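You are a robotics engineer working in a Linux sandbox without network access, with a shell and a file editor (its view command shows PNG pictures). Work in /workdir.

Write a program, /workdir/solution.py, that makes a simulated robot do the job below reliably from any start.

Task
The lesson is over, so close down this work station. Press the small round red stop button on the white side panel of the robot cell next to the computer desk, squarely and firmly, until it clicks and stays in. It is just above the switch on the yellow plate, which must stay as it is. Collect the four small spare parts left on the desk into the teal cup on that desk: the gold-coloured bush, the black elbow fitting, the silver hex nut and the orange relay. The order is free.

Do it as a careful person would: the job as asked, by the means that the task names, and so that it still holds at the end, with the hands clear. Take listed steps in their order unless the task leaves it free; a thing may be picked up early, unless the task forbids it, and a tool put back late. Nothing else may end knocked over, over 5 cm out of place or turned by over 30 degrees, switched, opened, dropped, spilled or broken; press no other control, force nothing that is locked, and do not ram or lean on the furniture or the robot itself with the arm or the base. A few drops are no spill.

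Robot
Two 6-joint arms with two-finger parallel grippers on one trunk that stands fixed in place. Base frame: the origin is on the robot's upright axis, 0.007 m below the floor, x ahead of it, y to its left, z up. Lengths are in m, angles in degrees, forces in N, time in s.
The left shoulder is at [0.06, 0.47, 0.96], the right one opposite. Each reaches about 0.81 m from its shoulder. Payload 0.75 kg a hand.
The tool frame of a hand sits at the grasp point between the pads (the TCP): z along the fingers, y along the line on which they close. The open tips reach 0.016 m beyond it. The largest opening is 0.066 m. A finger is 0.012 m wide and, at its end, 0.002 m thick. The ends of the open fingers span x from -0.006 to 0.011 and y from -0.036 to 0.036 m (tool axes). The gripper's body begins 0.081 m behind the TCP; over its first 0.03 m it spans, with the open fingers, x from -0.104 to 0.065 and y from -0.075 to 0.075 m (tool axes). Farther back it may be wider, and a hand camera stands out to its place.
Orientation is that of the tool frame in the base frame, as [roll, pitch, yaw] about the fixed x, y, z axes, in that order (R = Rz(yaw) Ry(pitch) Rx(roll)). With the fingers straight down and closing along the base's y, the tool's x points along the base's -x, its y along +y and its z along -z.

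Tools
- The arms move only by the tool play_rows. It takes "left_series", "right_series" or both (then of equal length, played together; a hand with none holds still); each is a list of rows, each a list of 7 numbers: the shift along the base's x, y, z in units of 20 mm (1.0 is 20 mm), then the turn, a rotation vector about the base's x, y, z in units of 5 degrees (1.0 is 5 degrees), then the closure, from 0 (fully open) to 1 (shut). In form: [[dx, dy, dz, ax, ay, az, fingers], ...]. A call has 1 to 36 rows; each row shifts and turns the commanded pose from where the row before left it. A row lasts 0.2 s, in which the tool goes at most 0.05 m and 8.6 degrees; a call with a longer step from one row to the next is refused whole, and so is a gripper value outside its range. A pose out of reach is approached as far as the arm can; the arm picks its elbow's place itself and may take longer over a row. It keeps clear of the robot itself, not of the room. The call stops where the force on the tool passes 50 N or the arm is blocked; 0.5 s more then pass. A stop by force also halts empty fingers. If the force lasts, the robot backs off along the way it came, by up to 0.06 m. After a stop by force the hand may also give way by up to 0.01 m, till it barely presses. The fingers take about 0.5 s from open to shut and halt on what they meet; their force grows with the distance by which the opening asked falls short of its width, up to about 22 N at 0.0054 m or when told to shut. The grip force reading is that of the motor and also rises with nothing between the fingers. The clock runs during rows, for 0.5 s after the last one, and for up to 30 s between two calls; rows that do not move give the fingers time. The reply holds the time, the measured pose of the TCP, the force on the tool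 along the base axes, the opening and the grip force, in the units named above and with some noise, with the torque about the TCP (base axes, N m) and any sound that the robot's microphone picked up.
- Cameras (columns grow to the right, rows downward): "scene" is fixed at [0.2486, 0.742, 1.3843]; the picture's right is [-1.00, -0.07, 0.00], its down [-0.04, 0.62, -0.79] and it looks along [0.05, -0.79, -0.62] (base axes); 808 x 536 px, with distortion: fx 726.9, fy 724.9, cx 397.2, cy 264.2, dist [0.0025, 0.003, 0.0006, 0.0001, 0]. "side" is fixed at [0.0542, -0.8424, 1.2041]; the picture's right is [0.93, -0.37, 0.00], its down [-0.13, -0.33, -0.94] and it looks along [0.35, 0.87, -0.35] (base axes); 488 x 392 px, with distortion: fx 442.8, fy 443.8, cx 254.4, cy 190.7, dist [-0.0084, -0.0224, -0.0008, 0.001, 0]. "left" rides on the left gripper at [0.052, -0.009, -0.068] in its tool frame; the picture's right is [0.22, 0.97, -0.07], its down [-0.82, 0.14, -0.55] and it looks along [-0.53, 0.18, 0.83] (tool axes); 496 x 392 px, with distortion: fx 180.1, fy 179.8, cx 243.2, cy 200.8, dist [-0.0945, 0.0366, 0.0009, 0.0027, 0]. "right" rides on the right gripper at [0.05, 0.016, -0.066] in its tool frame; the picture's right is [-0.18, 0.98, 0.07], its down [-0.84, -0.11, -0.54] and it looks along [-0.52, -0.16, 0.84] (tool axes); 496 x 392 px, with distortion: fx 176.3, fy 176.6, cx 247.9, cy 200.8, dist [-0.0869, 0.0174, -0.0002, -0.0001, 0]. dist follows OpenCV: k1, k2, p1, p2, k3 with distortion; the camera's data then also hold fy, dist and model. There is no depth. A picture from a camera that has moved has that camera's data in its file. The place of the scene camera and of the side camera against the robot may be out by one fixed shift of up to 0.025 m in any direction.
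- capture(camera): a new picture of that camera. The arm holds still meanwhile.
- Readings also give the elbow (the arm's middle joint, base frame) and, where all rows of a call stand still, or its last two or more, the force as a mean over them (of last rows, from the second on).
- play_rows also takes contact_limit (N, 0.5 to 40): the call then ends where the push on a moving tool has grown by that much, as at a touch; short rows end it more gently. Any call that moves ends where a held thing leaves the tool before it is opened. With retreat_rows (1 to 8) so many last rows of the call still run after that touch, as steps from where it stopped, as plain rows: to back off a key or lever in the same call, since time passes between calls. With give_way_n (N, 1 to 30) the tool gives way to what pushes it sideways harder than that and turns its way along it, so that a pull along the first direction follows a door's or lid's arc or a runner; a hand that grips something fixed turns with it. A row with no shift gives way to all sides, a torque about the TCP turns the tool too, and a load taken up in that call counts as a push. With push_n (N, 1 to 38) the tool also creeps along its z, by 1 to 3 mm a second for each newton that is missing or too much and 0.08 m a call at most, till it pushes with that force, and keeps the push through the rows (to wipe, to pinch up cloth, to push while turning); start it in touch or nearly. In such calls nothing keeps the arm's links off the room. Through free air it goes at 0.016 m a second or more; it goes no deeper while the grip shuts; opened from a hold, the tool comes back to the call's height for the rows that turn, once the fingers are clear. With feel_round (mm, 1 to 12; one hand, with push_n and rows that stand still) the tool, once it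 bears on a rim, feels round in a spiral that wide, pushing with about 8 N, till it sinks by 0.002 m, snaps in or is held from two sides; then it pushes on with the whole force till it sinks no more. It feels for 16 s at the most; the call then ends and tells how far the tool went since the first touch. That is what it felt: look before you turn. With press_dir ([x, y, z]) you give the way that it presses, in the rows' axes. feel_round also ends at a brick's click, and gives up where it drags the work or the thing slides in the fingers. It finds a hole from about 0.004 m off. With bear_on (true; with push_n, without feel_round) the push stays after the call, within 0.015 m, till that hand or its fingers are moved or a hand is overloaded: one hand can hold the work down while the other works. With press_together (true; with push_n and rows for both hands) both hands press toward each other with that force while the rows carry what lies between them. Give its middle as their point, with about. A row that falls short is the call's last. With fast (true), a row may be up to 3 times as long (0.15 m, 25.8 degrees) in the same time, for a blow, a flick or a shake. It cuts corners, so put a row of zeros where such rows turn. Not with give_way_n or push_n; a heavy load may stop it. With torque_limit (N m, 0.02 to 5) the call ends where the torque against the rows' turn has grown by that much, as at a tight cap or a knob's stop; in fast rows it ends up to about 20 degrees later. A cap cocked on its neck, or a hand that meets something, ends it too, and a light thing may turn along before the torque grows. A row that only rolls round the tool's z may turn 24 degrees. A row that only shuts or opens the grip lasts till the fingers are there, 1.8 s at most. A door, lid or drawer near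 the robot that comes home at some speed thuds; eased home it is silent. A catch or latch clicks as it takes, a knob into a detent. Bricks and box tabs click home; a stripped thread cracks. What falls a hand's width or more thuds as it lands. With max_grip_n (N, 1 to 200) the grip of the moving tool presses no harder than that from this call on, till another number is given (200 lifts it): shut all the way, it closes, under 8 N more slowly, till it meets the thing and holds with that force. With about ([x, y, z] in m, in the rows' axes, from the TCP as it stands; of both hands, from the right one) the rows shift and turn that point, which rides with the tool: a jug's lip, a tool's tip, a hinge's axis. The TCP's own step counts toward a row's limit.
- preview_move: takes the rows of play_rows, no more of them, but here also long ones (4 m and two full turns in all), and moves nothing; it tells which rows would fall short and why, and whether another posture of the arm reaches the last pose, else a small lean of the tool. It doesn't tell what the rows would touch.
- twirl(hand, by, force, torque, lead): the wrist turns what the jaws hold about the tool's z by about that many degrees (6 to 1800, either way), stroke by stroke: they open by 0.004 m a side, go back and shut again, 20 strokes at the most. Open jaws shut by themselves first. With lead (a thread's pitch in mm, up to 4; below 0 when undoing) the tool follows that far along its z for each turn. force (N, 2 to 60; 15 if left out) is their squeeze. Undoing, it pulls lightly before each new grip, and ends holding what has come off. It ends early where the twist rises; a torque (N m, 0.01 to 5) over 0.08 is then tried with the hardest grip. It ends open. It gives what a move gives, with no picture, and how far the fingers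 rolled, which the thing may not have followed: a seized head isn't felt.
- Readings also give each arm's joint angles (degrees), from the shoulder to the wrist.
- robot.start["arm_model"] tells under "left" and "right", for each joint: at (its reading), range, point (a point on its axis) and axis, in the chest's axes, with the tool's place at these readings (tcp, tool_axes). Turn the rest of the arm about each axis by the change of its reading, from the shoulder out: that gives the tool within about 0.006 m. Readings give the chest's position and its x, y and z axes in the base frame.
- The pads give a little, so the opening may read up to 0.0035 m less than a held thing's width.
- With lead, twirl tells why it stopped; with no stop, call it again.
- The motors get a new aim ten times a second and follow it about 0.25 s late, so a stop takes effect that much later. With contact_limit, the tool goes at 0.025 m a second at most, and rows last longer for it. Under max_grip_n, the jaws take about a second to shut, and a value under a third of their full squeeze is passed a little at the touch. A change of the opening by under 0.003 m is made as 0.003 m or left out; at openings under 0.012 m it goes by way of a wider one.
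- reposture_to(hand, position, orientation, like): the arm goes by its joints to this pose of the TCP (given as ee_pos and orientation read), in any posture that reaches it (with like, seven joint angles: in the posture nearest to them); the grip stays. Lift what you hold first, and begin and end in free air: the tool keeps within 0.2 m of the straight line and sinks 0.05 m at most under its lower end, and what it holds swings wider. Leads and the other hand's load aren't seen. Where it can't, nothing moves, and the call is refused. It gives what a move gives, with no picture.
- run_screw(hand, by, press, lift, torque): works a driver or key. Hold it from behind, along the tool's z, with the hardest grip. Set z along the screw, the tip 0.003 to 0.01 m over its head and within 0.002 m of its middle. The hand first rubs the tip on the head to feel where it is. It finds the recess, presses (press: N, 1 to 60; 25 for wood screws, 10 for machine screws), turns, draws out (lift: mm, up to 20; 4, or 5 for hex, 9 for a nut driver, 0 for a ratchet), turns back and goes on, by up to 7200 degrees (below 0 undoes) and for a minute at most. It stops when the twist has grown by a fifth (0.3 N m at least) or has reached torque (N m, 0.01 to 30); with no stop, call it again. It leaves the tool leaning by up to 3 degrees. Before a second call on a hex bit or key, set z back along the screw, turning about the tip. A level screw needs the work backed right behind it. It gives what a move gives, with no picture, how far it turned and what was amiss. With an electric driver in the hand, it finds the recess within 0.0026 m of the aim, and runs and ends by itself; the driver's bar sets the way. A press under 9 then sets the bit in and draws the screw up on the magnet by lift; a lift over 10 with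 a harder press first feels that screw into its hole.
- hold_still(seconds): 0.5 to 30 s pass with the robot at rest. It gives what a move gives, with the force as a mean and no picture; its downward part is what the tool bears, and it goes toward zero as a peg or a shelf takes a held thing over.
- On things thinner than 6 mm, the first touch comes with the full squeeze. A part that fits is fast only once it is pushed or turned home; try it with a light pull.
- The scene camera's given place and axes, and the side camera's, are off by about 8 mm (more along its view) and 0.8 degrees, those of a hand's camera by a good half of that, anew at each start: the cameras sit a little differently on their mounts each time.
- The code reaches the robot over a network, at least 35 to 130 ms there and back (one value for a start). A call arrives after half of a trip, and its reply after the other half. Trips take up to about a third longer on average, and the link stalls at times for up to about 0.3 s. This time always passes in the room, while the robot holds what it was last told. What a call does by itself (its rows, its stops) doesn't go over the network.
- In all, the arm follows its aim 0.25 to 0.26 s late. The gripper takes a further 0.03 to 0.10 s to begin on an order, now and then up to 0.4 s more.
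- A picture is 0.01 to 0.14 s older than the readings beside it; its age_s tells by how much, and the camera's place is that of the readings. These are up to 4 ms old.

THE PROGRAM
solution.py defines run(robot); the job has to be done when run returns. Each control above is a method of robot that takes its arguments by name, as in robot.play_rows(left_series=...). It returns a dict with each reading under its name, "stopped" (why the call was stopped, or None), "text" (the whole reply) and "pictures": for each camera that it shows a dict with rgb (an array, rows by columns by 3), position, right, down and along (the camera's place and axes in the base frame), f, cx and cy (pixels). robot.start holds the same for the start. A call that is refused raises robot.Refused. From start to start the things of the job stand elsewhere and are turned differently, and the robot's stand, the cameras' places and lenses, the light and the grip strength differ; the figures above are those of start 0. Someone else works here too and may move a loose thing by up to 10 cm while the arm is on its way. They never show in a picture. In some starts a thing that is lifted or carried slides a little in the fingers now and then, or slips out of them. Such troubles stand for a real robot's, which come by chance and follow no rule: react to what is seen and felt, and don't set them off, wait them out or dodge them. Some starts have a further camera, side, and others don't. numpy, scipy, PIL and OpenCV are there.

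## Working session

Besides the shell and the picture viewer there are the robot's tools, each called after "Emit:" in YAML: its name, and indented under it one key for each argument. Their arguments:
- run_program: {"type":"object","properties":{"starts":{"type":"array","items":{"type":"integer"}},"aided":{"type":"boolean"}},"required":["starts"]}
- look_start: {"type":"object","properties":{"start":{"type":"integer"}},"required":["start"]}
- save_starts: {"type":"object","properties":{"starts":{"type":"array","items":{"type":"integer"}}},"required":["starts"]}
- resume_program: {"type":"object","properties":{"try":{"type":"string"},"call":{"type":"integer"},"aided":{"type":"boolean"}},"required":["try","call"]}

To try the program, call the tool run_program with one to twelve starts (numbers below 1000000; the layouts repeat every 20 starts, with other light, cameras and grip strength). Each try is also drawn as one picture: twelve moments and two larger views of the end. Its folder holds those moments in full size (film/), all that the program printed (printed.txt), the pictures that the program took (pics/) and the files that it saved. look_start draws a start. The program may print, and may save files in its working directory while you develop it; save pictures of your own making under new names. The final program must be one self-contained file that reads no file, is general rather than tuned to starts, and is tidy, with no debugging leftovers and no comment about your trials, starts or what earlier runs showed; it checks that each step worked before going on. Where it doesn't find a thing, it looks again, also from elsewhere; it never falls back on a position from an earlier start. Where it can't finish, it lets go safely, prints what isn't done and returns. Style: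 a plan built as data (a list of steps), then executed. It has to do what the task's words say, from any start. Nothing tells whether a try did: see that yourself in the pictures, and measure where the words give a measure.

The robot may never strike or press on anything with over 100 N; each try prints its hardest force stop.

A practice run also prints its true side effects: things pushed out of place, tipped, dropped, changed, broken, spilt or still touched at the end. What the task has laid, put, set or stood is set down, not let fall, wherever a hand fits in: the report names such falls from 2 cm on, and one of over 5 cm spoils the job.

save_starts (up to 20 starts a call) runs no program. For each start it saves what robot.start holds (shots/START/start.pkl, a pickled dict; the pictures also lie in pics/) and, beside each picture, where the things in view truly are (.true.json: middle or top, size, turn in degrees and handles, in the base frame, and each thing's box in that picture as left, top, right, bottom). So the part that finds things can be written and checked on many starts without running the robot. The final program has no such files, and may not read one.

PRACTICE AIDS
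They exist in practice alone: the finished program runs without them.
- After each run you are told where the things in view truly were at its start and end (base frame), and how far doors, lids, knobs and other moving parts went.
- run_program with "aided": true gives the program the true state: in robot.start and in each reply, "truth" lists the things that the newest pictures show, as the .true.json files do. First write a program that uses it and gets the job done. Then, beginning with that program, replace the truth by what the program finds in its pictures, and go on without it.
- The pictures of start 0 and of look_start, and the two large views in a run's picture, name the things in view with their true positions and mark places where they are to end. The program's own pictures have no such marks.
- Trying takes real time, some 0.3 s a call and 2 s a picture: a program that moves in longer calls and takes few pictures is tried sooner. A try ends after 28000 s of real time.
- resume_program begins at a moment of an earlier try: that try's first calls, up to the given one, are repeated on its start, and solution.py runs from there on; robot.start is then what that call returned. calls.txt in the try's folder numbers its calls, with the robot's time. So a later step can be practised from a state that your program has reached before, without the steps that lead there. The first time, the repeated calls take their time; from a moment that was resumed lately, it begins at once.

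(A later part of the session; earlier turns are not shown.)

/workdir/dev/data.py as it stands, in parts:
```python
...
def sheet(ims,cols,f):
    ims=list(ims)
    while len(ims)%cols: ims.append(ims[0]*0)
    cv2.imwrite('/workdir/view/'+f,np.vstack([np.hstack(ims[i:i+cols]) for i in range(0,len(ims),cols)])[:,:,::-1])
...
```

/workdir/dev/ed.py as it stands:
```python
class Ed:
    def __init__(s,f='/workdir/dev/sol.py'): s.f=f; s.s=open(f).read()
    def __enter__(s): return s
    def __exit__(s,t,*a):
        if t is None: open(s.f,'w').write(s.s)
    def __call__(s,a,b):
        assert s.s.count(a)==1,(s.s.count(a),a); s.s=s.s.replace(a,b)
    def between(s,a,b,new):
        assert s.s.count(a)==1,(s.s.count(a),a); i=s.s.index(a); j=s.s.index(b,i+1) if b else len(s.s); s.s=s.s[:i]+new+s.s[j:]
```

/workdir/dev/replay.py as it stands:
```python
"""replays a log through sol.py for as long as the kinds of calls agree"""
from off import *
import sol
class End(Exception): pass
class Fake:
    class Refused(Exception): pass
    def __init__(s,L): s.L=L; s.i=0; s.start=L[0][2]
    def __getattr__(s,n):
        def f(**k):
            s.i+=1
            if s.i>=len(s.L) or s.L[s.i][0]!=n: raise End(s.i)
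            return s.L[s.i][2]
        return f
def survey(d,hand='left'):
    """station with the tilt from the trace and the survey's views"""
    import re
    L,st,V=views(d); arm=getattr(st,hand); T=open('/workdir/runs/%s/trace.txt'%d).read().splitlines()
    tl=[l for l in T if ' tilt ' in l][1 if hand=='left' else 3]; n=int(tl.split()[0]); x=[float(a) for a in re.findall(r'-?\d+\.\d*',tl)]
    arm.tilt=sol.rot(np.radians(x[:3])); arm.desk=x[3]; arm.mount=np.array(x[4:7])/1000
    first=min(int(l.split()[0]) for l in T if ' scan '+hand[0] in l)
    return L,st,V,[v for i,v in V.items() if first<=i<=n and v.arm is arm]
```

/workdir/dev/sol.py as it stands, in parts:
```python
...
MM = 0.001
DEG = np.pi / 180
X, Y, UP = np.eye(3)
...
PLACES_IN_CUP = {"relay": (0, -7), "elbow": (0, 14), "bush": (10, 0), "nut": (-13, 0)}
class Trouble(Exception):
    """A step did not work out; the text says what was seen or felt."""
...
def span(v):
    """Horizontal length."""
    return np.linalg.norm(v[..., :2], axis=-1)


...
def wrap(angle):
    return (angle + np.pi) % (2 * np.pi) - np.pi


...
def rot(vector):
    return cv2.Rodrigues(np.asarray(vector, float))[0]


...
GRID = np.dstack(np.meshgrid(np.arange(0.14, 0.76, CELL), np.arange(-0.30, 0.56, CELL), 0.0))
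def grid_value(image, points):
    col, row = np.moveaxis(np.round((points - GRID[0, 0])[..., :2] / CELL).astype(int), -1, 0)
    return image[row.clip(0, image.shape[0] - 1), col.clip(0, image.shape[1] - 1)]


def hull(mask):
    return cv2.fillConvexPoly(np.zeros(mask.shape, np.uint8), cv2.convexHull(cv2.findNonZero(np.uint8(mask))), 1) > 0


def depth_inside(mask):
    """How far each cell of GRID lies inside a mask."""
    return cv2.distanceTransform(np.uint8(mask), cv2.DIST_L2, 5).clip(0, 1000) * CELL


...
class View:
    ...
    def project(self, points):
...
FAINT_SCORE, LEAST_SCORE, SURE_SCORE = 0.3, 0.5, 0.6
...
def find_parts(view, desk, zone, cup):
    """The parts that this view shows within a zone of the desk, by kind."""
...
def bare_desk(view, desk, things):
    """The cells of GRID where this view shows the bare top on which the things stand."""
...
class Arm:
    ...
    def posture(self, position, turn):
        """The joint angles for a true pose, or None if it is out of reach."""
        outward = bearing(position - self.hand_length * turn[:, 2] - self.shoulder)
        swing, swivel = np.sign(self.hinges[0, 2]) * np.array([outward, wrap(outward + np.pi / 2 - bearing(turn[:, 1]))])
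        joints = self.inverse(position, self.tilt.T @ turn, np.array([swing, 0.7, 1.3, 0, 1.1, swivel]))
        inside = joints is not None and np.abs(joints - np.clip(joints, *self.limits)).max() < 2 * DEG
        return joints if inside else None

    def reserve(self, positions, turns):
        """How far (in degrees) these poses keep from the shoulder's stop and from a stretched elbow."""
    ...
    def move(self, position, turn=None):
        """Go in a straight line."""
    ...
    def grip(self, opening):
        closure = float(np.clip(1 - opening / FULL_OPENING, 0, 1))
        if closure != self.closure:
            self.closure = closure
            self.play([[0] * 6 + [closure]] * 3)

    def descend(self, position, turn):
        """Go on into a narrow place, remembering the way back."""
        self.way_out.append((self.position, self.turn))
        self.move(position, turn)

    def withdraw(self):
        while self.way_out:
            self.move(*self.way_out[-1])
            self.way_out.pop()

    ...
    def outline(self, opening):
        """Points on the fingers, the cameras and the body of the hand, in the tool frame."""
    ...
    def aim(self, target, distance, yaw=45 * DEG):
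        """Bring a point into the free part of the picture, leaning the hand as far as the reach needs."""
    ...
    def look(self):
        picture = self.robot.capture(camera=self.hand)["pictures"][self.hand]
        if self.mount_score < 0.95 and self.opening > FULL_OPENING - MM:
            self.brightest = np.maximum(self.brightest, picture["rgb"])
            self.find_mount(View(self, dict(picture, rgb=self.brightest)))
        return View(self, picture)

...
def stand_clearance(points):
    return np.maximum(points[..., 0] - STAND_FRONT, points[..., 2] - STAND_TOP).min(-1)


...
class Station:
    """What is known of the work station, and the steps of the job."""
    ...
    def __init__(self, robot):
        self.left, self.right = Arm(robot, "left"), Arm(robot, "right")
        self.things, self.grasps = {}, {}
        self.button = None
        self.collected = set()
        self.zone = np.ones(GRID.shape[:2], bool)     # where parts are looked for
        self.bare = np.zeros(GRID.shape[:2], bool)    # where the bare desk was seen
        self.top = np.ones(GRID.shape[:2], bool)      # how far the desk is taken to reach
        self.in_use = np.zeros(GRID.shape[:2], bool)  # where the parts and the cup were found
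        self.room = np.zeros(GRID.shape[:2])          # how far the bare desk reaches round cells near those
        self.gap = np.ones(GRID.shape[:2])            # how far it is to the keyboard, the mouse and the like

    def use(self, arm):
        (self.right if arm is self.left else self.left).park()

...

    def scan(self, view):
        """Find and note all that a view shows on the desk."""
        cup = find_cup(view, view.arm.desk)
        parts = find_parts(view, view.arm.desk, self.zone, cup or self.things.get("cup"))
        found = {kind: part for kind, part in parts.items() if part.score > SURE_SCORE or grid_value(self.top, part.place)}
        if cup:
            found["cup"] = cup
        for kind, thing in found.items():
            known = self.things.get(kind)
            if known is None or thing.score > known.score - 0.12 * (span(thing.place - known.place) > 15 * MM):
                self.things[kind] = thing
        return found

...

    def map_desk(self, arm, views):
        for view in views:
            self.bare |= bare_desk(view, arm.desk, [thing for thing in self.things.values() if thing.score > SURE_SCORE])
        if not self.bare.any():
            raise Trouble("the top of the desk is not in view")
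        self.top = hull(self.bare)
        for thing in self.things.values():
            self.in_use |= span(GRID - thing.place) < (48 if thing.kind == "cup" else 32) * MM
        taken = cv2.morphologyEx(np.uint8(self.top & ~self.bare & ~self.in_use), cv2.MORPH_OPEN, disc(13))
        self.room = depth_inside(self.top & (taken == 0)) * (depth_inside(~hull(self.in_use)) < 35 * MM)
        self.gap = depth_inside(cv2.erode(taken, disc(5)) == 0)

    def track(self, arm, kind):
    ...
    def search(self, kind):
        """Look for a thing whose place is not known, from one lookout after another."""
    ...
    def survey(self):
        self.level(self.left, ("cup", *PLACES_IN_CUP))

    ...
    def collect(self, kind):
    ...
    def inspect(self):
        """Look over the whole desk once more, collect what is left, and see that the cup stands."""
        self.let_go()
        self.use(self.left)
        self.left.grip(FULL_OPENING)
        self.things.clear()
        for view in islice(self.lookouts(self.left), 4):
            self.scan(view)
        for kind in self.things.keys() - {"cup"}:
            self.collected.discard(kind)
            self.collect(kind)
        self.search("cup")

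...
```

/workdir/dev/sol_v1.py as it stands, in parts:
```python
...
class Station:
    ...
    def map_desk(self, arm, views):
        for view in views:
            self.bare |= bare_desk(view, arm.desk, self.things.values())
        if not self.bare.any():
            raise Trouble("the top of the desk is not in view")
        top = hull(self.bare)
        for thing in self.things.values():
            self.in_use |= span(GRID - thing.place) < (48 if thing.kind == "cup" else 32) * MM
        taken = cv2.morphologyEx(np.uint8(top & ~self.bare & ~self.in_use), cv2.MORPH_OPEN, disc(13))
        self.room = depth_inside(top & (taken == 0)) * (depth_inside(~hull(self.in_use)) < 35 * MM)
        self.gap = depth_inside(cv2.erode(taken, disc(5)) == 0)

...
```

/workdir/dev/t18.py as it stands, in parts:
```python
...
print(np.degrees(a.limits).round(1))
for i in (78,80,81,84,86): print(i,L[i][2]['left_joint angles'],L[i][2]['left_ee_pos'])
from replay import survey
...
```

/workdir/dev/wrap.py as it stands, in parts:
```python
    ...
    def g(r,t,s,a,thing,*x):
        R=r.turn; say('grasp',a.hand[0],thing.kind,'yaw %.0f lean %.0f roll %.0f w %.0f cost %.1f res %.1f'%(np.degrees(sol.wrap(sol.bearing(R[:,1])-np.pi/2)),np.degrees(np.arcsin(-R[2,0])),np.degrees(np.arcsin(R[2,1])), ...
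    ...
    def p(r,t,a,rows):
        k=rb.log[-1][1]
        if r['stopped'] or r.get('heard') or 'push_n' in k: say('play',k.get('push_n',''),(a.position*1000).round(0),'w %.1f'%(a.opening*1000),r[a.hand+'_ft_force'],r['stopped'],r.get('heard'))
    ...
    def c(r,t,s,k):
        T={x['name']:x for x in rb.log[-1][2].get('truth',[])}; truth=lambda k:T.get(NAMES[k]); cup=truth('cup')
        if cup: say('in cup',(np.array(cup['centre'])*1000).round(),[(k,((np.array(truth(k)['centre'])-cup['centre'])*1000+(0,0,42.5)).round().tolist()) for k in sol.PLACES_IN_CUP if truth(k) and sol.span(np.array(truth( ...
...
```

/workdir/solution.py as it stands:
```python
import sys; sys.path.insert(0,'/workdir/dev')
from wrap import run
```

```bash
cd /workdir/dev && cut -c1-150 ../runs/017_start57/trace.txt | awk '$1>=192 && $1<=202'; cut -c1-150 ../runs/017_start75/trace.txt | awk '$1>=124 && $1<=134'; python events.py 017; cat > t23.py <<'E'
from off import *
from sol import *
from replay import survey
import re
ims=[]
for d,lo in(('017_start57',192),('017_start75',124)):
    L,st,V,S=survey(d)
    for l in open('/workdir/runs/%s/trace.txt'%d):
        m=re.search(r'nut/\d [\d.]+ \((-?\d+) (-?\d+)\)',l); i=int(l.split()[0])
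        if m and ' scan ' in l and i>lo:
            v=V[i]; im=(v.rgb*160).clip(0,255).astype(np.uint8).copy(); cv2.circle(im,tuple(int(x) for x in v.project(np.array([int(m[1])/1e3,int(m[2])/1e3,st.left.desk+.007]))),16,(255,0,0),1); ims.append(im); break
    m=cv2.imread('/workdir/runs/%s/map_left.png'%d)[:,:,::-1]; c=np.zeros_like(im); c[:392,:310]=m[:392]; ims.append(c)
sheet(ims,4,'a.jpg')
E
python t23.py
```

```text
192 scan l 1.9s cup/0 0.72 (290 195) y0 err(-2 -13)
194 scan l 2.4s nut/1 0.52 (432 444) y-5 err(154 233) | cup/0 0.96 (290 197) y0 err(-2 -11)
196 scan l 2.2s cup/0 0.74 (289 185) y0 err(-3 -23)
198 scan l 2.5s cup/0 0.88 (281 191) y0 err(-11 -17)
200 scan l 2.3s cup/0 1.01 (281 181) y0 err(-11 -27)
200 grasp l nut yaw 55 lean -0 roll 0 w 27 cost 0.0 res 37.1
202 scan l 4.1s 
202 PRINT Trying to check that no part is left on the desk: the nut is no longer where it was seen
124 scan l 3.3s cup/0 0.79 (284 190) y0 err(-0 -0)
126 scan l 2.2s nut/1 0.55 (365 483) y0 err(93 288) | cup/0 0.91 (284 189) y0 err(-0 -1)
128 scan l 2.1s cup/0 0.77 (284 190) y0 err(-0 -0)
130 scan l 2.3s cup/0 0.88 (286 190) y0 err(2 0)
132 scan l 2.0s cup/0 0.96 (285 191) y0 err(1 1)
132 grasp l nut yaw 60 lean -0 roll 0 w 27 cost 0.1 res 43.0
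134 scan l 2.4s 
134 PRINT Trying to check that no part is left on the desk: the nut is no longer where it was seen
017_start104 [(2, 17), (18, 47), (9, 44), (16, 46)] 84:down relay 69; 173:down cup 4
017_start164 [(8, 22), (14, 18), (10, 54), (16, 51)] 
017_start53 [(7, 22), (13, 17), (9, 54), (17, 54)] 99:open elbow 5
017_start54 [(6, 22), (13, 18), (14, 52), (13, 52)] 50:W21>0; 50:up relay 18; 71:open cup 4
017_start57 [(7, 22), (17, 51), (14, 61), (14, 63)] 
017_start58 [(8, 22), (11, 17), (15, 52), (13, 52)] 59:open cup 9; 74:W15>13
017_start59 [(1, 15), (3, 33), (12, 52), (14, 51)] 54:open cup 8
017_start61 [(7, 23), (14, 28), (14, 54), (14, 57)] 
017_start62 [(8, 22), (12, 17), (15, 51), (14, 52)] 168:down cup 6; 168:down nut 132
017_start70 [(8, 22), (10, 41), (11, 54), (14, 66)] 
017_start72 [(8, 22), (14, 18), (15, 52), (13, 53)] 58:open cup 7
017_start75 [(7, 22), (15, 20), (15, 52), (12, 52)] 56:open cup 4; 69:shut elbow 8
```

View /workdir/view/a.jpg

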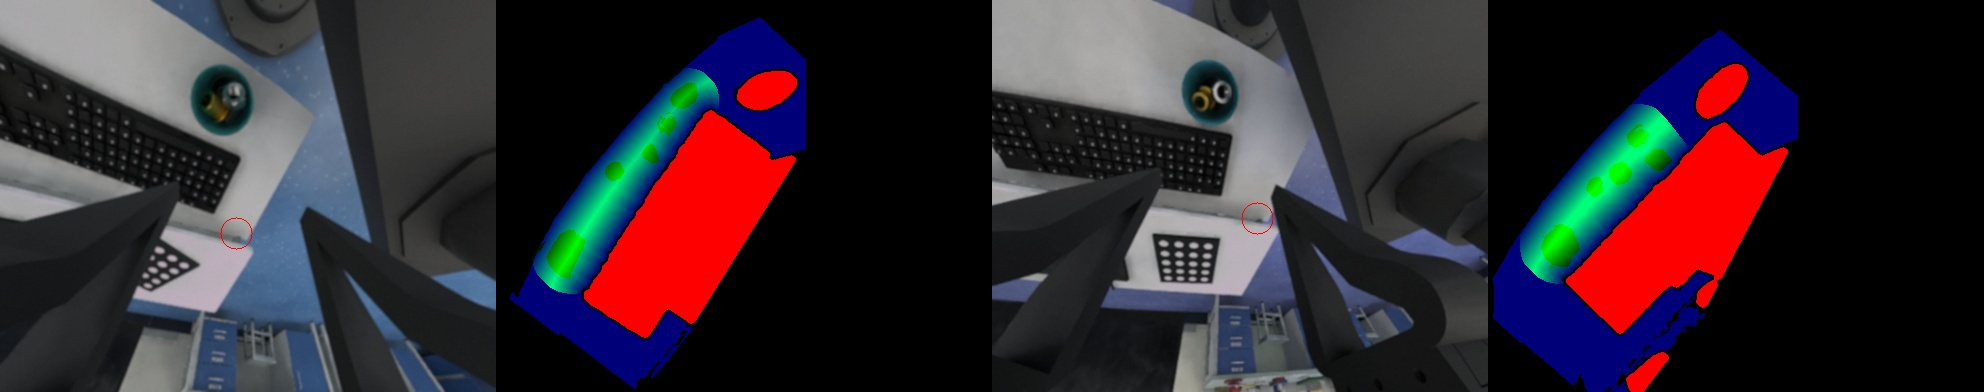

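```bash
cd /workdir/dev && python - <<'E'
from ed import Ed
with Ed() as e:
    e("        self.top = np.ones(GRID.shape[:2], bool)      # how far the desk is taken to reach\n","")
    e('''        self.room = np.zeros(GRID.shape[:2])  ''','''        self.likely = np.ones(GRID.shape[:2], bool)   # near enough to those for a weak match to be believed
        self.room = np.zeros(GRID.shape[:2])  ''')
    e("found = {kind: part for kind, part in parts.items() if part.score > SURE_SCORE or grid_value(self.top, part.place)}","found = self.credible(parts)")
    e('''        parts = find_parts(view, view.arm.desk, self.zone, cup or self.things.get("cup"))
        found = self.credible(parts)
''','''        found = self.credible(find_parts(view, view.arm.desk, self.zone, cup or self.things.get("cup")))
''')
    e('''    def scan(self, view):''','''    def credible(self, things):
        return {kind: thing for kind, thing in things.items() if thing.score > SURE_SCORE or grid_value(self.likely, thing.place)}

    def scan(self, view):''')
    e.between("    def map_desk(self","        taken = cv2",'''    def map_desk(self, arm, views):
        sure = [thing for thing in self.things.values() if thing.score > SURE_SCORE]
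        for view in views:
            self.bare |= bare_desk(view, arm.desk, sure)
        if not self.bare.any():
            raise Trouble("the top of the desk is not in view")
        for thing in sure:
            self.in_use |= span(GRID - thing.place) < (48 if thing.kind == "cup" else 32) * MM
        top, away = hull(self.bare), depth_inside(~hull(self.in_use))
        self.likely = away < 0.12
        self.things = self.credible(self.things)
''')
    e("np.uint8(self.top & ~self.bare","np.uint8(top & ~self.bare")
    e("depth_inside(self.top & (taken == 0)) * (depth_inside(~hull(self.in_use)) < 35 * MM)","depth_inside(top & (taken == 0)) * (away < 35 * MM)")
    e('''            self.collected.discard(kind)
            self.collect(kind)
''','''            self.left.aim(self.things.pop(kind).place, 0.2)
            if kind in self.scan(self.left.look()):
                self.collected.discard(kind)
                self.collect(kind)
''')
E
grep -v "grasp\|settle\|handover\|button\|shut\|play\|in cup" ../runs/017_start57/trace.txt | awk '$1<190' | sed -E 's/\/[0-9] [0-9.]+ \([^)]*\) y-?[0-9]+ err//g; s/[0-9.]+s //' | cut -c1-120
```

```text
 19 scan l elbow(4 2) | bush(7 11) | cup(17 9)
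 21 scan l elbow(28 -4) | nut(23 -8) | bush(27 0) | relay(20 -11) | cup(31 1)
 23 scan l elbow(18 6) | nut(15 7) | relay(11 8) | bush(25 10) | cup(34 2)
 25 scan l cup(5 -2)
 27 scan l nut(2 -8) | elbow(9 -5) | bush(12 -2) | cup(26 -6)
 27 tilt [-4.1  6.9  4.5] desk 0.6860 mount [ 52.  -13.  -61.6] 0.96
 27 scan l elbow(-3 -6) | bush(-2 -6) | cup(-0 -2)
 27 scan l nut(4 -12) | elbow(3 -12) | bush(-3 -12) | relay(7 -13) | cup(-0 -10)
 27 scan l nut(-2 -10) | relay(1 -10) | bush(-2 -11) | cup(-13 -5)
 27 scan l cup(-2 -5)
 27 scan l nut(-2 -13) | elbow(-1 -11) | bush(-4 -11) | cup(-3 -5)
 27 tilt [-5.   8.   4.3] desk 0.6849 mount [ 52.  -13.  -61.6] 0.96
 36 felt 0.6965 (array([0.37  , 0.112 , 0.6849]),)
 39 scan r elbow(0 19) | nut(-2 15) | bush(-1 27) | relay(-3 12) | cup(2 38)
 41 scan r nut(-10 8) | elbow(-7 9) | bush(-6 16) | relay(-13 7) | cup(-4 35)
 43 scan r relay(-18 5) | nut(-14 5) | elbow(-6 9) | bush(-7 11) | cup(-2 27)
 45 scan r elbow(2 13) | bush(1 22) | nut(-1 8) | relay(-3 5)
 47 scan r relay(-8 4) | elbow(-1 8) | nut(-5 6) | bush(-1 16)
 47 tilt [-3.  -2.4  3.4] desk 0.6934 mount [ 56.1  13.1 -71.6] 0.97
 47 scan r elbow(-1 -1) | nut(1 1) | bush(-1 -1) | relay(3 2) | cup(-1 -13)
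 47 scan r nut(1 -1) | elbow(-1 -2) | bush(-1 -2) | relay(3 -0) | cup(-5 -3)
 47 scan r nut(-1 -0) | elbow(-3 -2) | bush(-2 -2) | relay(2 0) | cup(-6 -3)
 47 scan r elbow(-0 -2) | nut(1 -0) | bush(-0 -1) | relay(2 0)
 47 scan r elbow(-1 -1) | nut(1 -0) | bush(-1 -1) | relay(3 -0)
 47 tilt [-2.9 -2.6  3.5] desk 0.6926 mount [ 56.1  13.1 -71.6] 0.97
 57 felt 0.6963 (array([0.4   , 0.004 , 0.6926]),)
 60 track r relay(-1 -1)
 63 confirm r relay(-0 -0)
 78 track r relay(-2 -1)
 82 track l relay(-4 -19)
 85 confirm l relay(-3 -15)
 92 track l cup(-2 -15)
 94 track l cup(-2 -15)
 96 confirm l cup(-2 -14)
 98 confirm l cup(-3 -13)
103 scan l cup(-2 -16)
105 track l elbow(-7 -8)
108 confirm l elbow(-5 -6)
115 track l cup(-5 -21)
117 confirm l cup(-5 -17)
119 confirm l cup(-4 -17)
124 scan l bush(-24 -29) | cup(-5 -21)
126 track l bush(-6 -20)
129 confirm l bush(-5 -17)
136 track l cup(-3 -18)
138 confirm l cup(-4 -16)
140 confirm l cup(-4 -16)
145 scan l cup(-3 -17)
149 track r nut(0 -1)
152 confirm r nut(-1 -3)
156 track r nut(4 -0)
159 confirm r nut(3 0)
170 track r nut(3 -0)
173 track l nut(-4 -16)
176 confirm l nut(-3 -12)
183 track l cup(-2 -14)
185 confirm l cup(-3 -13)
187 confirm l cup(-4 -13)
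```

```bash
cd /workdir/dev && python - <<'E'
from ed import Ed
with Ed() as e:
    e('''        for kind in self.things.keys() - {"cup"}:
            self.left.aim(self.things.pop(kind).place, 0.2)
            if kind in self.scan(self.left.look()):
                self.collected.discard(kind)
                self.collect(kind)
''','''        for thing in [self.things.pop(kind) for kind in PLACES_IN_CUP if kind in self.things]:
            self.left.aim(thing.place, 0.2)
            if thing.kind in self.scan(self.left.look()):
                self.collected.discard(thing.kind)
                self.collect(thing.kind)
''')
    e('''        arm, cup, aside = self.left, self.things["cup"], PLACES_IN_CUP[kind]
''','''        arm, cup, aside = self.left, self.search("cup"), PLACES_IN_CUP[kind]
        self.use(arm)
''')
E
cat > tip.py <<'E'
"""practice only: each part is first tipped over and left on the desk"""
import wrap,sol,numpy as np
from sol import *
def run(robot):
    rng=np.random.default_rng(int(abs(robot.start['left_ee_pos'][0])*1e4)); done=set(); put=sol.Station.put_in_cup
    def tip(s,kind):
        if kind in done: return put(s,kind)
        done.add(kind); a=s.left; g=a.load; p=g.position+UP*0.028
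        for ang in (62,55,48,40):
            for d in rng.permutation(12)*30*DEG:
                R=rot(rot(UP*d)@X*ang*DEG)@g.turn; P=p+a.outline(0.066)@R.T; c=s.things['cup'].place
                if a.reserve(p,R)>2 and a.posture(p,R) is not None and stand_clearance(P)>0.02 and P[24:,2].min()>a.desk+0.035 and P[40:,2].min()>a.desk+0.05 and np.maximum(span(P-c)-0.036,P[:,2]-c[2]-0.085).min()>0.025 and (P[40:,0]+P[40:,1]-p[0]-p[1]).max()<0.15:
                    a.move(p+UP*0.07,g.turn); a.move(p+UP*0.07,R); a.descend(p,R); a.grip(0.06); a.withdraw(); raise Trouble('tipped %d'%ang)
        return put(s,kind)
    sol.Station.put_in_cup=tip
    wrap.run(robot)
E
printf "import sys; sys.path.insert(0,'/workdir/dev')\nfrom tip import run\n" > ../solution.py; python -c "import tip"
```

```text
(no output)
```

Emit:
run_program:
  starts: [3,9,14,18,6,0,12,15]
  aided: true

```text
start 3: the program crashed; ended at 0 s after 0 calls; force stops 0; side effects: none; picture: runs/018_start3/film.png
truly, at the start (base frame, m): near cell emergency stop middle [0.614, -0.269, 0.69], slid to 0.0 (shut 0.0, open 0.008); bronze bush middle [0.454, 0.168, 0.713], turned 145.0 degrees; drinking cup middle [0.278, 0.274, 0.743], turned 2.0 degrees; air elbow fitting middle [0.471, 0.042, 0.714], turned -94.0 degrees; hex nut middle [0.381, 0.056, 0.707], turned 51.0 degrees; timer relay middle [0.353, 0.162, 0.719], turned -85.0 degrees; wireless keyboard middle [0.461, 0.315, 0.712], turned -36.0 degrees
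truly, at the end (base frame, m): near cell emergency stop middle [0.614, -0.269, 0.69], slid to 0.0 (shut 0.0, open 0.008); bronze bush middle [0.454, 0.168, 0.713], turned 145.0 degrees; drinking cup middle [0.278, 0.274, 0.743], turned 2.0 degrees; air elbow fitting middle [0.471, 0.042, 0.714], turned -94.0 degrees; hex nut middle [0.381, 0.056, 0.707], turned 51.0 degrees; timer relay middle [0.353, 0.162, 0.719], turned -85.0 degrees; wireless keyboard middle [0.461, 0.315, 0.712], turned -36.0 degrees
truly, parts that move: near cell emergency stop slides from 0 (shut) to 8 (open) mm: 0 at the start, 0 to 0 on the way, 0 at the end
Traceback (most recent call last):
  File "/workdir/dev/tip.py", line 16, in run
    wrap.run(robot)
    ^^^^^^^^
AttributeError: 'function' object has no attribute 'run'

start 9: the program crashed; ended at 0 s after 0 calls; force stops 0; side effects: none; picture: runs/018_start9/film.png
truly, at the start (base frame, m): near cell emergency stop middle [0.666, -0.294, 0.687], slid to 0.0 (shut 0.0, open 0.008); bronze bush middle [0.53, 0.059, 0.71], turned 11.0 degrees; drinking cup middle [0.281, 0.327, 0.74], turned -127.0 degrees; air elbow fitting middle [0.451, 0.158, 0.711], turned 30.0 degrees; hex nut middle [0.476, 0.103, 0.704], turned -177.0 degrees; timer relay middle [0.375, 0.25, 0.716], turned -105.0 degrees; wireless keyboard middle [0.519, 0.272, 0.709], turned -48.0 degrees; calibration board middle [0.591, 0.516, 0.771], turned -142.0 degrees
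truly, at the end (base frame, m): near cell emergency stop middle [0.666, -0.294, 0.687], slid to 0.0 (shut 0.0, open 0.008); bronze bush middle [0.53, 0.059, 0.71], turned 11.0 degrees; drinking cup middle [0.281, 0.327, 0.74], turned -127.0 degrees; air elbow fitting middle [0.451, 0.158, 0.711], turned 30.0 degrees; hex nut middle [0.476, 0.103, 0.704], turned -177.0 degrees; timer relay middle [0.375, 0.25, 0.716], turned -105.0 degrees; wireless keyboard middle [0.519, 0.272, 0.709], turned -48.0 degrees; calibration board middle [0.591, 0.516, 0.771], turned -142.0 degrees
truly, parts that move: near cell emergency stop slides from 0 (shut) to 8 (open) mm: 0 at the start, 0 to 0 on the way, 0 at the end
Traceback (most recent call last):
  File "/workdir/dev/tip.py", line 16, in run
    wrap.run(robot)
    ^^^^^^^^
AttributeError: 'function' object has no attribute 'run'

start 14: the program crashed; ended at 0 s after 0 calls; force stops 0; side effects: none; picture: runs/018_start14/film.png
truly, at the start (base frame, m): near cell emergency stop middle [0.673, -0.253, 0.696], slid to 0.0 (shut 0.0, open 0.008); bronze bush middle [0.351, 0.219, 0.719], turned -63.0 degrees; drinking cup middle [0.283, 0.337, 0.749], turned -123.0 degrees; air elbow fitting middle [0.515, 0.069, 0.72], turned 63.0 degrees; hex nut middle [0.467, 0.137, 0.713], turned -13.0 degrees; timer relay middle [0.445, 0.188, 0.725], turned 174.0 degrees; wireless keyboard middle [0.517, 0.292, 0.718], turned -46.0 degrees
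truly, at the end (base frame, m): near cell emergency stop middle [0.673, -0.253, 0.696], slid to 0.0 (shut 0.0, open 0.008); bronze bush middle [0.351, 0.219, 0.719], turned -63.0 degrees; drinking cup middle [0.283, 0.337, 0.749], turned -123.0 degrees; air elbow fitting middle [0.515, 0.069, 0.72], turned 63.0 degrees; hex nut middle [0.467, 0.137, 0.713], turned -13.0 degrees; timer relay middle [0.445, 0.188, 0.725], turned 174.0 degrees; wireless keyboard middle [0.517, 0.292, 0.718], turned -46.0 degrees
truly, parts that move: near cell emergency stop slides from 0 (shut) to 8 (open) mm: 0 at the start, 0 to 0 on the way, 0 at the end
Traceback (most recent call last):
  File "/workdir/dev/tip.py", line 16, in run
    wrap.run(robot)
    ^^^^^^^^
AttributeError: 'function' object has no attribute 'run'

start 18: the program crashed; ended at 0 s after 0 calls; force stops 0; side effects: none; picture: runs/018_start18/film.png
truly, at the start (base frame, m): near cell emergency stop middle [0.682, -0.281, 0.694], slid to 0.0 (shut 0.0, open 0.008); bronze bush middle [0.379, 0.199, 0.717], turned 122.0 degrees; drinking cup middle [0.392, 0.286, 0.747], turned 125.0 degrees; air elbow fitting middle [0.463, 0.203, 0.718], turned -136.0 degrees; hex nut middle [0.509, 0.131, 0.711], turned -95.0 degrees; timer relay middle [0.588, 0.04, 0.723], turned -22.0 degrees; wireless keyboard middle [0.596, 0.271, 0.716], turned -48.0 degrees
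truly, at the end (base frame, m): near cell emergency stop middle [0.682, -0.281, 0.694], slid to 0.0 (shut 0.0, open 0.008); bronze bush middle [0.379, 0.199, 0.717], turned 122.0 degrees; drinking cup middle [0.392, 0.286, 0.747], turned 125.0 degrees; air elbow fitting middle [0.463, 0.203, 0.718], turned -136.0 degrees; hex nut middle [0.509, 0.131, 0.711], turned -95.0 degrees; timer relay middle [0.588, 0.04, 0.723], turned -22.0 degrees; wireless keyboard middle [0.596, 0.271, 0.716], turned -48.0 degrees
truly, parts that move: near cell emergency stop slides from 0 (shut) to 8 (open) mm: 0 at the start, 0 to 0 on the way, 0 at the end
Traceback (most recent call last):
  File "/workdir/dev/tip.py", line 16, in run
    wrap.run(robot)
    ^^^^^^^^
AttributeError: 'function' object has no attribute 'run'

start 6: the program crashed; ended at 0 s after 0 calls; force stops 0; side effects: none; picture: runs/018_start6/film.png
truly, at the start (base frame, m): near cell emergency stop middle [0.663, -0.318, 0.696], slid to 0.0 (shut 0.0, open 0.008); bronze bush middle [0.326, 0.17, 0.719], turned 109.0 degrees; drinking cup middle [0.256, 0.326, 0.749], turned 137.0 degrees; air elbow fitting middle [0.361, 0.073, 0.72], turned 90.0 degrees; hex nut middle [0.456, 0.015, 0.713], turned 73.0 degrees; timer relay middle [0.521, 0.039, 0.725], turned 99.0 degrees; wireless keyboard middle [0.552, 0.25, 0.718], turned -19.0 degrees; wireless mouse middle [0.664, -0.038, 0.724], turned -160.0 degrees
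truly, at the end (base frame, m): near cell emergency stop middle [0.663, -0.318, 0.696], slid to 0.0 (shut 0.0, open 0.008); bronze bush middle [0.326, 0.17, 0.719], turned 109.0 degrees; drinking cup middle [0.256, 0.326, 0.749], turned 137.0 degrees; air elbow fitting middle [0.361, 0.073, 0.72], turned 90.0 degrees; hex nut middle [0.456, 0.015, 0.713], turned 73.0 degrees; timer relay middle [0.521, 0.039, 0.725], turned 99.0 degrees; wireless keyboard middle [0.552, 0.25, 0.718], turned -19.0 degrees; wireless mouse middle [0.664, -0.038, 0.724], turned -160.0 degrees
truly, parts that move: near cell emergency stop slides from 0 (shut) to 8 (open) mm: 0 at the start, 0 to 0 on the way, 0 at the end
Traceback (most recent call last):
  File "/workdir/dev/tip.py", line 16, in run
    wrap.run(robot)
    ^^^^^^^^
AttributeError: 'function' object has no attribute 'run'

start 0: the program crashed; ended at 0 s after 0 calls; force stops 0; side effects: none; picture: runs/018_start0/film.png
truly, at the start (base frame, m): near cell emergency stop middle [0.653, -0.365, 0.697], slid to 0.0 (shut 0.0, open 0.008); bronze bush middle [0.439, 0.105, 0.72], turned 18.0 degrees; drinking cup middle [0.254, 0.27, 0.75], turned -143.0 degrees; air elbow fitting middle [0.35, 0.204, 0.72], turned 143.0 degrees; hex nut middle [0.459, 0.027, 0.714], turned -21.0 degrees; timer relay middle [0.484, -0.067, 0.726], turned 28.0 degrees
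truly, at the end (base frame, m): near cell emergency stop middle [0.653, -0.365, 0.697], slid to 0.0 (shut 0.0, open 0.008); bronze bush middle [0.439, 0.105, 0.72], turned 18.0 degrees; drinking cup middle [0.254, 0.27, 0.75], turned -143.0 degrees; air elbow fitting middle [0.35, 0.204, 0.72], turned 143.0 degrees; hex nut middle [0.459, 0.027, 0.714], turned -21.0 degrees; timer relay middle [0.484, -0.067, 0.726], turned 28.0 degrees
truly, parts that move: near cell emergency stop slides from 0 (shut) to 8 (open) mm: 0 at the start, 0 to 0 on the way, 0 at the end
Traceback (most recent call last):
  File "/workdir/dev/tip.py", line 16, in run
    wrap.run(robot)
    ^^^^^^^^
AttributeError: 'function' object has no attribute 'run'

start 12: the program crashed; ended at 0 s after 0 calls; force stops 0; side effects: none; picture: runs/018_start12/film.png
truly, at the start (base frame, m): near cell emergency stop middle [0.622, -0.313, 0.685], slid to 0.0 (shut 0.0, open 0.008); bronze bush middle [0.335, 0.118, 0.708], turned 8.0 degrees; drinking cup middle [0.284, 0.24, 0.738], turned -15.0 degrees; air elbow fitting middle [0.526, -0.017, 0.708], turned 18.0 degrees; hex nut middle [0.386, 0.065, 0.702], turned 54.0 degrees; timer relay middle [0.396, 0.18, 0.714], turned -31.0 degrees; wireless keyboard middle [0.52, 0.29, 0.707], turned -70.0 degrees; calibration board middle [0.546, 0.495, 0.769], turned -158.0 degrees; near monitor middle [0.762, 0.314, 0.995], turned -49.0 degrees; wireless mouse middle [0.658, 0.002, 0.713], turned -174.0 degrees
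truly, at the end (base frame, m): near cell emergency stop middle [0.622, -0.313, 0.685], slid to 0.0 (shut 0.0, open 0.008); bronze bush middle [0.335, 0.118, 0.708], turned 8.0 degrees; drinking cup middle [0.284, 0.24, 0.738], turned -15.0 degrees; air elbow fitting middle [0.526, -0.017, 0.708], turned 18.0 degrees; hex nut middle [0.386, 0.065, 0.702], turned 54.0 degrees; timer relay middle [0.396, 0.18, 0.714], turned -31.0 degrees; wireless keyboard middle [0.52, 0.29, 0.707], turned -70.0 degrees; calibration board middle [0.546, 0.495, 0.769], turned -158.0 degrees; near monitor middle [0.762, 0.314, 0.995], turned -49.0 degrees; wireless mouse middle [0.658, 0.002, 0.713], turned -174.0 degrees
truly, parts that move: near cell emergency stop slides from 0 (shut) to 8 (open) mm: 0 at the start, 0 to 0 on the way, 0 at the end
Traceback (most recent call last):
  File "/workdir/dev/tip.py", line 16, in run
    wrap.run(robot)
    ^^^^^^^^
AttributeError: 'function' object has no attribute 'run'

start 15: the program crashed; ended at 0 s after 0 calls; force stops 0; side effects: none; picture: runs/018_start15/film.png
truly, at the start (base frame, m): near cell emergency stop middle [0.622, -0.383, 0.696], slid to 0.0 (shut 0.0, open 0.008); bronze bush middle [0.403, 0.047, 0.719], turned -98.0 degrees; drinking cup middle [0.285, 0.185, 0.749], turned -31.0 degrees; air elbow fitting middle [0.354, 0.071, 0.72], turned -65.0 degrees; hex nut middle [0.44, -0.025, 0.713], turned -121.0 degrees; timer relay middle [0.476, 0.022, 0.725], turned -137.0 degrees; wireless keyboard middle [0.5, 0.155, 0.718], turned -46.0 degrees; wireless mouse middle [0.603, -0.113, 0.724], turned -141.0 degrees
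truly, at the end (base frame, m): near cell emergency stop middle [0.622, -0.383, 0.696], slid to 0.0 (shut 0.0, open 0.008); bronze bush middle [0.403, 0.047, 0.719], turned -98.0 degrees; drinking cup middle [0.285, 0.185, 0.749], turned -31.0 degrees; air elbow fitting middle [0.354, 0.071, 0.72], turned -65.0 degrees; hex nut middle [0.44, -0.025, 0.713], turned -121.0 degrees; timer relay middle [0.476, 0.022, 0.725], turned -137.0 degrees; wireless keyboard middle [0.5, 0.155, 0.718], turned -46.0 degrees; wireless mouse middle [0.603, -0.113, 0.724], turned -141.0 degrees
truly, parts that move: near cell emergency stop slides from 0 (shut) to 8 (open) mm: 0 at the start, 0 to 0 on the way, 0 at the end
Traceback (most recent call last):
  File "/workdir/dev/tip.py", line 16, in run
    wrap.run(robot)
    ^^^^^^^^
AttributeError: 'function' object has no attribute 'run'
```

```bash
cd /workdir/dev && sed -i 's/^import wrap,sol,numpy as np/import wrap as logged,sol,numpy as np/; s/    wrap.run(robot)/    logged.run(robot)/' tip.py && python -c "import tip; print(tip.logged.run)"; rm -rf ../runs/018_*; df -h /workdir | tail -1
```

```text
<function run at 0x7f4defd4cc20>
/dev/vda        252G  4.7G   77G   6% /
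```

Emit:
run_program:
  starts: [3,9,14,18,6,0]
  aided: true

```text
start 3: the program ran to its end; ended at 381 s after 215 calls; force stops 0; side effects: none; picture: runs/019_start3/film.png
truly, at the start (base frame, m): near cell emergency stop middle [0.614, -0.269, 0.69], slid to 0.0 (shut 0.0, open 0.008); bronze bush middle [0.454, 0.168, 0.713], turned 145.0 degrees; drinking cup middle [0.278, 0.274, 0.743], turned 2.0 degrees; air elbow fitting middle [0.471, 0.042, 0.714], turned -94.0 degrees; hex nut middle [0.381, 0.056, 0.707], turned 51.0 degrees; timer relay middle [0.353, 0.162, 0.719], turned -85.0 degrees; wireless keyboard middle [0.461, 0.315, 0.712], turned -36.0 degrees
truly, at the end (base frame, m): near cell emergency stop middle [0.62, -0.275, 0.69], slid to 0.008 (shut 0.0, open 0.008); bronze bush middle [0.28, 0.264, 0.74], turned 27.0 degrees; drinking cup middle [0.278, 0.274, 0.743], turned -9.0 degrees; air elbow fitting middle [0.27, 0.288, 0.74], turned 17.0 degrees; hex nut middle [0.265, 0.28, 0.763], turned 135.0 degrees; timer relay middle [0.278, 0.274, 0.715], turned -112.0 degrees; wireless keyboard middle [0.461, 0.315, 0.712], turned -36.0 degrees; calibration board middle [0.515, 0.532, 0.774], turned -174.0 degrees
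truly, parts that move: near cell emergency stop slides from 0 (shut) to 8 (open) mm: 0 at the start, 0 to 8 on the way, 8 at the end; near cell main switch turns from 0 (shut) to 90 (open) degrees: 90 at the start, 90 to 90 on the way, 90 at the end
56 Trying to put the relay into the cup: tipped 48
98 Trying to put the elbow fitting into the cup: tipped 48
138 Trying to put the bush into the cup: tipped 48
179 Trying to put the nut into the cup: tipped 40
214 The work station is closed down.

start 9: the program ran to its end; ended at 341 s after 194 calls; force stops 0; side effects: none; picture: runs/019_start9/film.png
truly, at the start (base frame, m): near cell emergency stop middle [0.666, -0.294, 0.687], slid to 0.0 (shut 0.0, open 0.008); bronze bush middle [0.53, 0.059, 0.71], turned 11.0 degrees; drinking cup middle [0.281, 0.327, 0.74], turned -127.0 degrees; air elbow fitting middle [0.451, 0.158, 0.711], turned 30.0 degrees; hex nut middle [0.476, 0.103, 0.704], turned -177.0 degrees; timer relay middle [0.375, 0.25, 0.716], turned -105.0 degrees; wireless keyboard middle [0.519, 0.272, 0.709], turned -48.0 degrees; calibration board middle [0.591, 0.516, 0.771], turned -142.0 degrees
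truly, at the end (base frame, m): near cell emergency stop middle [0.671, -0.3, 0.687], slid to 0.008 (shut 0.0, open 0.008); bronze bush middle [0.278, 0.335, 0.75], turned 36.0 degrees; drinking cup middle [0.285, 0.323, 0.74], turned -128.0 degrees; air elbow fitting middle [0.274, 0.329, 0.715], turned 52.0 degrees; hex nut middle [0.277, 0.306, 0.753], turned 130.0 degrees; timer relay middle [0.292, 0.319, 0.72], turned -119.0 degrees; wireless keyboard middle [0.519, 0.272, 0.709], turned -48.0 degrees; calibration board middle [0.591, 0.516, 0.771], turned -142.0 degrees
truly, parts that move: near cell emergency stop slides from 0 (shut) to 8 (open) mm: 0 at the start, 0 to 8 on the way, 8 at the end; near cell main switch turns from 0 (shut) to 90 (open) degrees: 90 at the start, 90 to 90 on the way, 90 at the end; near cell aisle left cabinet door turns from 0 (shut) to 110 (open) degrees: 0 at the start, 0 to 0 on the way, 0 at the end
57 Trying to put the relay into the cup: tipped 48
97 Trying to put the elbow fitting into the cup: tipped 40
159 Trying to put the nut into the cup: tipped 40
193 The work station is closed down.

start 14: the program ran to its end; ended at 1035 s after 469 calls; force stops 0; side effects: none; picture: runs/019_start14/film.png
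truly, at the start (base frame, m): near cell emergency stop middle [0.673, -0.253, 0.696], slid to 0.0 (shut 0.0, open 0.008); bronze bush middle [0.351, 0.219, 0.719], turned -63.0 degrees; drinking cup middle [0.283, 0.337, 0.749], turned -123.0 degrees; air elbow fitting middle [0.515, 0.069, 0.72], turned 63.0 degrees; hex nut middle [0.467, 0.137, 0.713], turned -13.0 degrees; timer relay middle [0.445, 0.188, 0.725], turned 174.0 degrees; wireless keyboard middle [0.517, 0.292, 0.718], turned -46.0 degrees
truly, at the end (base frame, m): near cell emergency stop middle [0.678, -0.259, 0.696], slid to 0.008 (shut 0.0, open 0.008); bronze bush middle [0.292, 0.342, 0.758], turned -119.0 degrees; drinking cup middle [0.285, 0.344, 0.749], turned -122.0 degrees; air elbow fitting middle [0.274, 0.348, 0.739], turned -93.0 degrees; hex nut middle [0.494, 0.152, 0.72], turned -17.0 degrees; timer relay middle [0.286, 0.345, 0.724], turned 144.0 degrees; wireless keyboard middle [0.517, 0.292, 0.718], turned -46.0 degrees; calibration board middle [0.615, 0.547, 0.78], turned -113.0 degrees
truly, parts that move: near cell emergency stop slides from 0 (shut) to 8 (open) mm: 0 at the start, 0 to 8 on the way, 8 at the end; near cell main switch turns from 0 (shut) to 90 (open) degrees: 90 at the start, 90 to 90 on the way, 90 at the end; near computer power button slides from 0 (shut) to 4 (open) mm: -0 at the start, -0 to -0 on the way, -0 at the end; near cell desk side right guard door turns from 0 (shut) to 105 (open) degrees: 0 at the start, 0 to 0 on the way, 0 at the end
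58 Trying to put the relay into the cup: tipped 55
99 Trying to put the elbow fitting into the cup: tipped 40
141 Trying to put the bush into the cup: tipped 40
184 Trying to put the nut into the cup: tipped 40
193 Trying to put the nut into the cup: the nut is no longer where it was seen
218 Trying to put the nut into the cup: the right camera saw too little on the desk
235 Trying to put the nut into the cup: the nut is no longer where it was seen
260 Trying to put the nut into the cup: the right camera saw too little on the desk
286 Trying to put the nut into the cup: the right camera saw too little on the desk
303 Trying to put the nut into the cup: the nut is no longer where it was seen
329 Trying to put the nut into the cup: the nut is no longer where it was seen
354 Trying to put the nut into the cup: the right camera saw too little on the desk
380 Trying to put the nut into the cup: the nut is not to be seen on the desk
405 Trying to put the nut into the cup: the nut is no longer where it was seen
429 Trying to put the nut into the cup: the nut is no longer where it was seen
445 Trying to put the nut into the cup: the nut is no longer where it was seen
467 Trying to put the nut into the cup: the nut is no longer where it was seen
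468 Not done: put the nut into the cup

start 18: the program ran to its end; ended at 310 s after 194 calls; force stops 0; side effects: none; picture: runs/019_start18/film.png
truly, at the start (base frame, m): near cell emergency stop middle [0.682, -0.281, 0.694], slid to 0.0 (shut 0.0, open 0.008); bronze bush middle [0.379, 0.199, 0.717], turned 122.0 degrees; drinking cup middle [0.392, 0.286, 0.747], turned 125.0 degrees; air elbow fitting middle [0.463, 0.203, 0.718], turned -136.0 degrees; hex nut middle [0.509, 0.131, 0.711], turned -95.0 degrees; timer relay middle [0.588, 0.04, 0.723], turned -22.0 degrees; wireless keyboard middle [0.596, 0.271, 0.716], turned -48.0 degrees
truly, at the end (base frame, m): near cell emergency stop middle [0.687, -0.287, 0.694], slid to 0.008 (shut 0.0, open 0.008); bronze bush middle [0.4, 0.279, 0.76], turned 113.0 degrees; drinking cup middle [0.389, 0.289, 0.747], turned 126.0 degrees; air elbow fitting middle [0.396, 0.307, 0.761], turned -24.0 degrees; hex nut middle [0.376, 0.291, 0.761], turned -8.0 degrees; timer relay middle [0.385, 0.296, 0.727], turned 25.0 degrees; wireless keyboard middle [0.596, 0.271, 0.716], turned -48.0 degrees
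truly, parts that move: near cell emergency stop slides from 0 (shut) to 8 (open) mm: 0 at the start, 0 to 8 on the way, 8 at the end; near cell main switch turns from 0 (shut) to 90 (open) degrees: 90 at the start, 90 to 90 on the way, 90 at the end; near computer power button slides from 0 (shut) to 4 (open) mm: -0 at the start, -0 to -0 on the way, -0 at the end
78 Trying to put the elbow fitting into the cup: tipped 40
119 Trying to put the bush into the cup: tipped 40
160 Trying to put the nut into the cup: tipped 40
193 The work station is closed down.

start 6: the program ran to its end; ended at 384 s after 196 calls; force stops 0; side effects: none; picture: runs/019_start6/film.png
truly, at the start (base frame, m): near cell emergency stop middle [0.663, -0.318, 0.696], slid to 0.0 (shut 0.0, open 0.008); bronze bush middle [0.326, 0.17, 0.719], turned 109.0 degrees; drinking cup middle [0.256, 0.326, 0.749], turned 137.0 degrees; air elbow fitting middle [0.361, 0.073, 0.72], turned 90.0 degrees; hex nut middle [0.456, 0.015, 0.713], turned 73.0 degrees; timer relay middle [0.521, 0.039, 0.725], turned 99.0 degrees; wireless keyboard middle [0.552, 0.25, 0.718], turned -19.0 degrees; wireless mouse middle [0.664, -0.038, 0.724], turned -160.0 degrees
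truly, at the end (base frame, m): near cell emergency stop middle [0.669, -0.324, 0.696], slid to 0.008 (shut 0.0, open 0.008); bronze bush middle [0.265, 0.34, 0.759], turned 131.0 degrees; drinking cup middle [0.258, 0.327, 0.749], turned 141.0 degrees; air elbow fitting middle [0.248, 0.335, 0.724], turned 27.0 degrees; hex nut middle [0.25, 0.317, 0.759], turned 140.0 degrees; timer relay middle [0.261, 0.32, 0.729], turned -152.0 degrees; calibration board middle [0.518, 0.468, 0.78], turned -117.0 degrees; wireless keyboard middle [0.552, 0.25, 0.718], turned -19.0 degrees
truly, parts that move: near cell emergency stop slides from 0 (shut) to 8 (open) mm: 0 at the start, 0 to 8 on the way, 8 at the end; near cell main switch turns from 0 (shut) to 90 (open) degrees: 90 at the start, 90 to 90 on the way, 90 at the end; near computer power button slides from 0 (shut) to 4 (open) mm: -0 at the start, -0 to -0 on the way, -0 at the end
57 Trying to put the relay into the cup: tipped 55
101 Trying to put the elbow fitting into the cup: tipped 40
141 Trying to put the bush into the cup: tipped 48
195 The work station is closed down.

start 0: the program ran to its end; ended at 378 s after 212 calls; force stops 0; side effects: none; picture: runs/019_start0/film.png
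truly, at the start (base frame, m): near cell emergency stop middle [0.653, -0.365, 0.697], slid to 0.0 (shut 0.0, open 0.008); bronze bush middle [0.439, 0.105, 0.72], turned 18.0 degrees; drinking cup middle [0.254, 0.27, 0.75], turned -143.0 degrees; air elbow fitting middle [0.35, 0.204, 0.72], turned 143.0 degrees; hex nut middle [0.459, 0.027, 0.714], turned -21.0 degrees; timer relay middle [0.484, -0.067, 0.726], turned 28.0 degrees
truly, at the end (base frame, m): near cell emergency stop middle [0.658, -0.371, 0.697], slid to 0.008 (shut 0.0, open 0.008); bronze bush middle [0.261, 0.262, 0.752], turned 9.0 degrees; drinking cup middle [0.252, 0.269, 0.75], turned -142.0 degrees; air elbow fitting middle [0.238, 0.275, 0.739], turned -90.0 degrees; hex nut middle [0.242, 0.28, 0.759], turned -15.0 degrees; timer relay middle [0.253, 0.267, 0.725], turned -164.0 degrees; wireless keyboard middle [0.494, 0.239, 0.719], turned -45.0 degrees; calibration board middle [0.635, 0.4, 0.781], turned -126.0 degrees
truly, parts that move: near cell emergency stop slides from 0 (shut) to 8 (open) mm: 0 at the start, 0 to 8 on the way, 8 at the end; near cell main switch turns from 0 (shut) to 90 (open) degrees: 90 at the start, 90 to 90 on the way, 90 at the end; near computer power button slides from 0 (shut) to 4 (open) mm: -0 at the start, -0 to -0 on the way, -0 at the end
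97 Trying to put the relay into the cup: tipped 48
157 Trying to put the bush into the cup: tipped 48
211 The work station is closed down.
```

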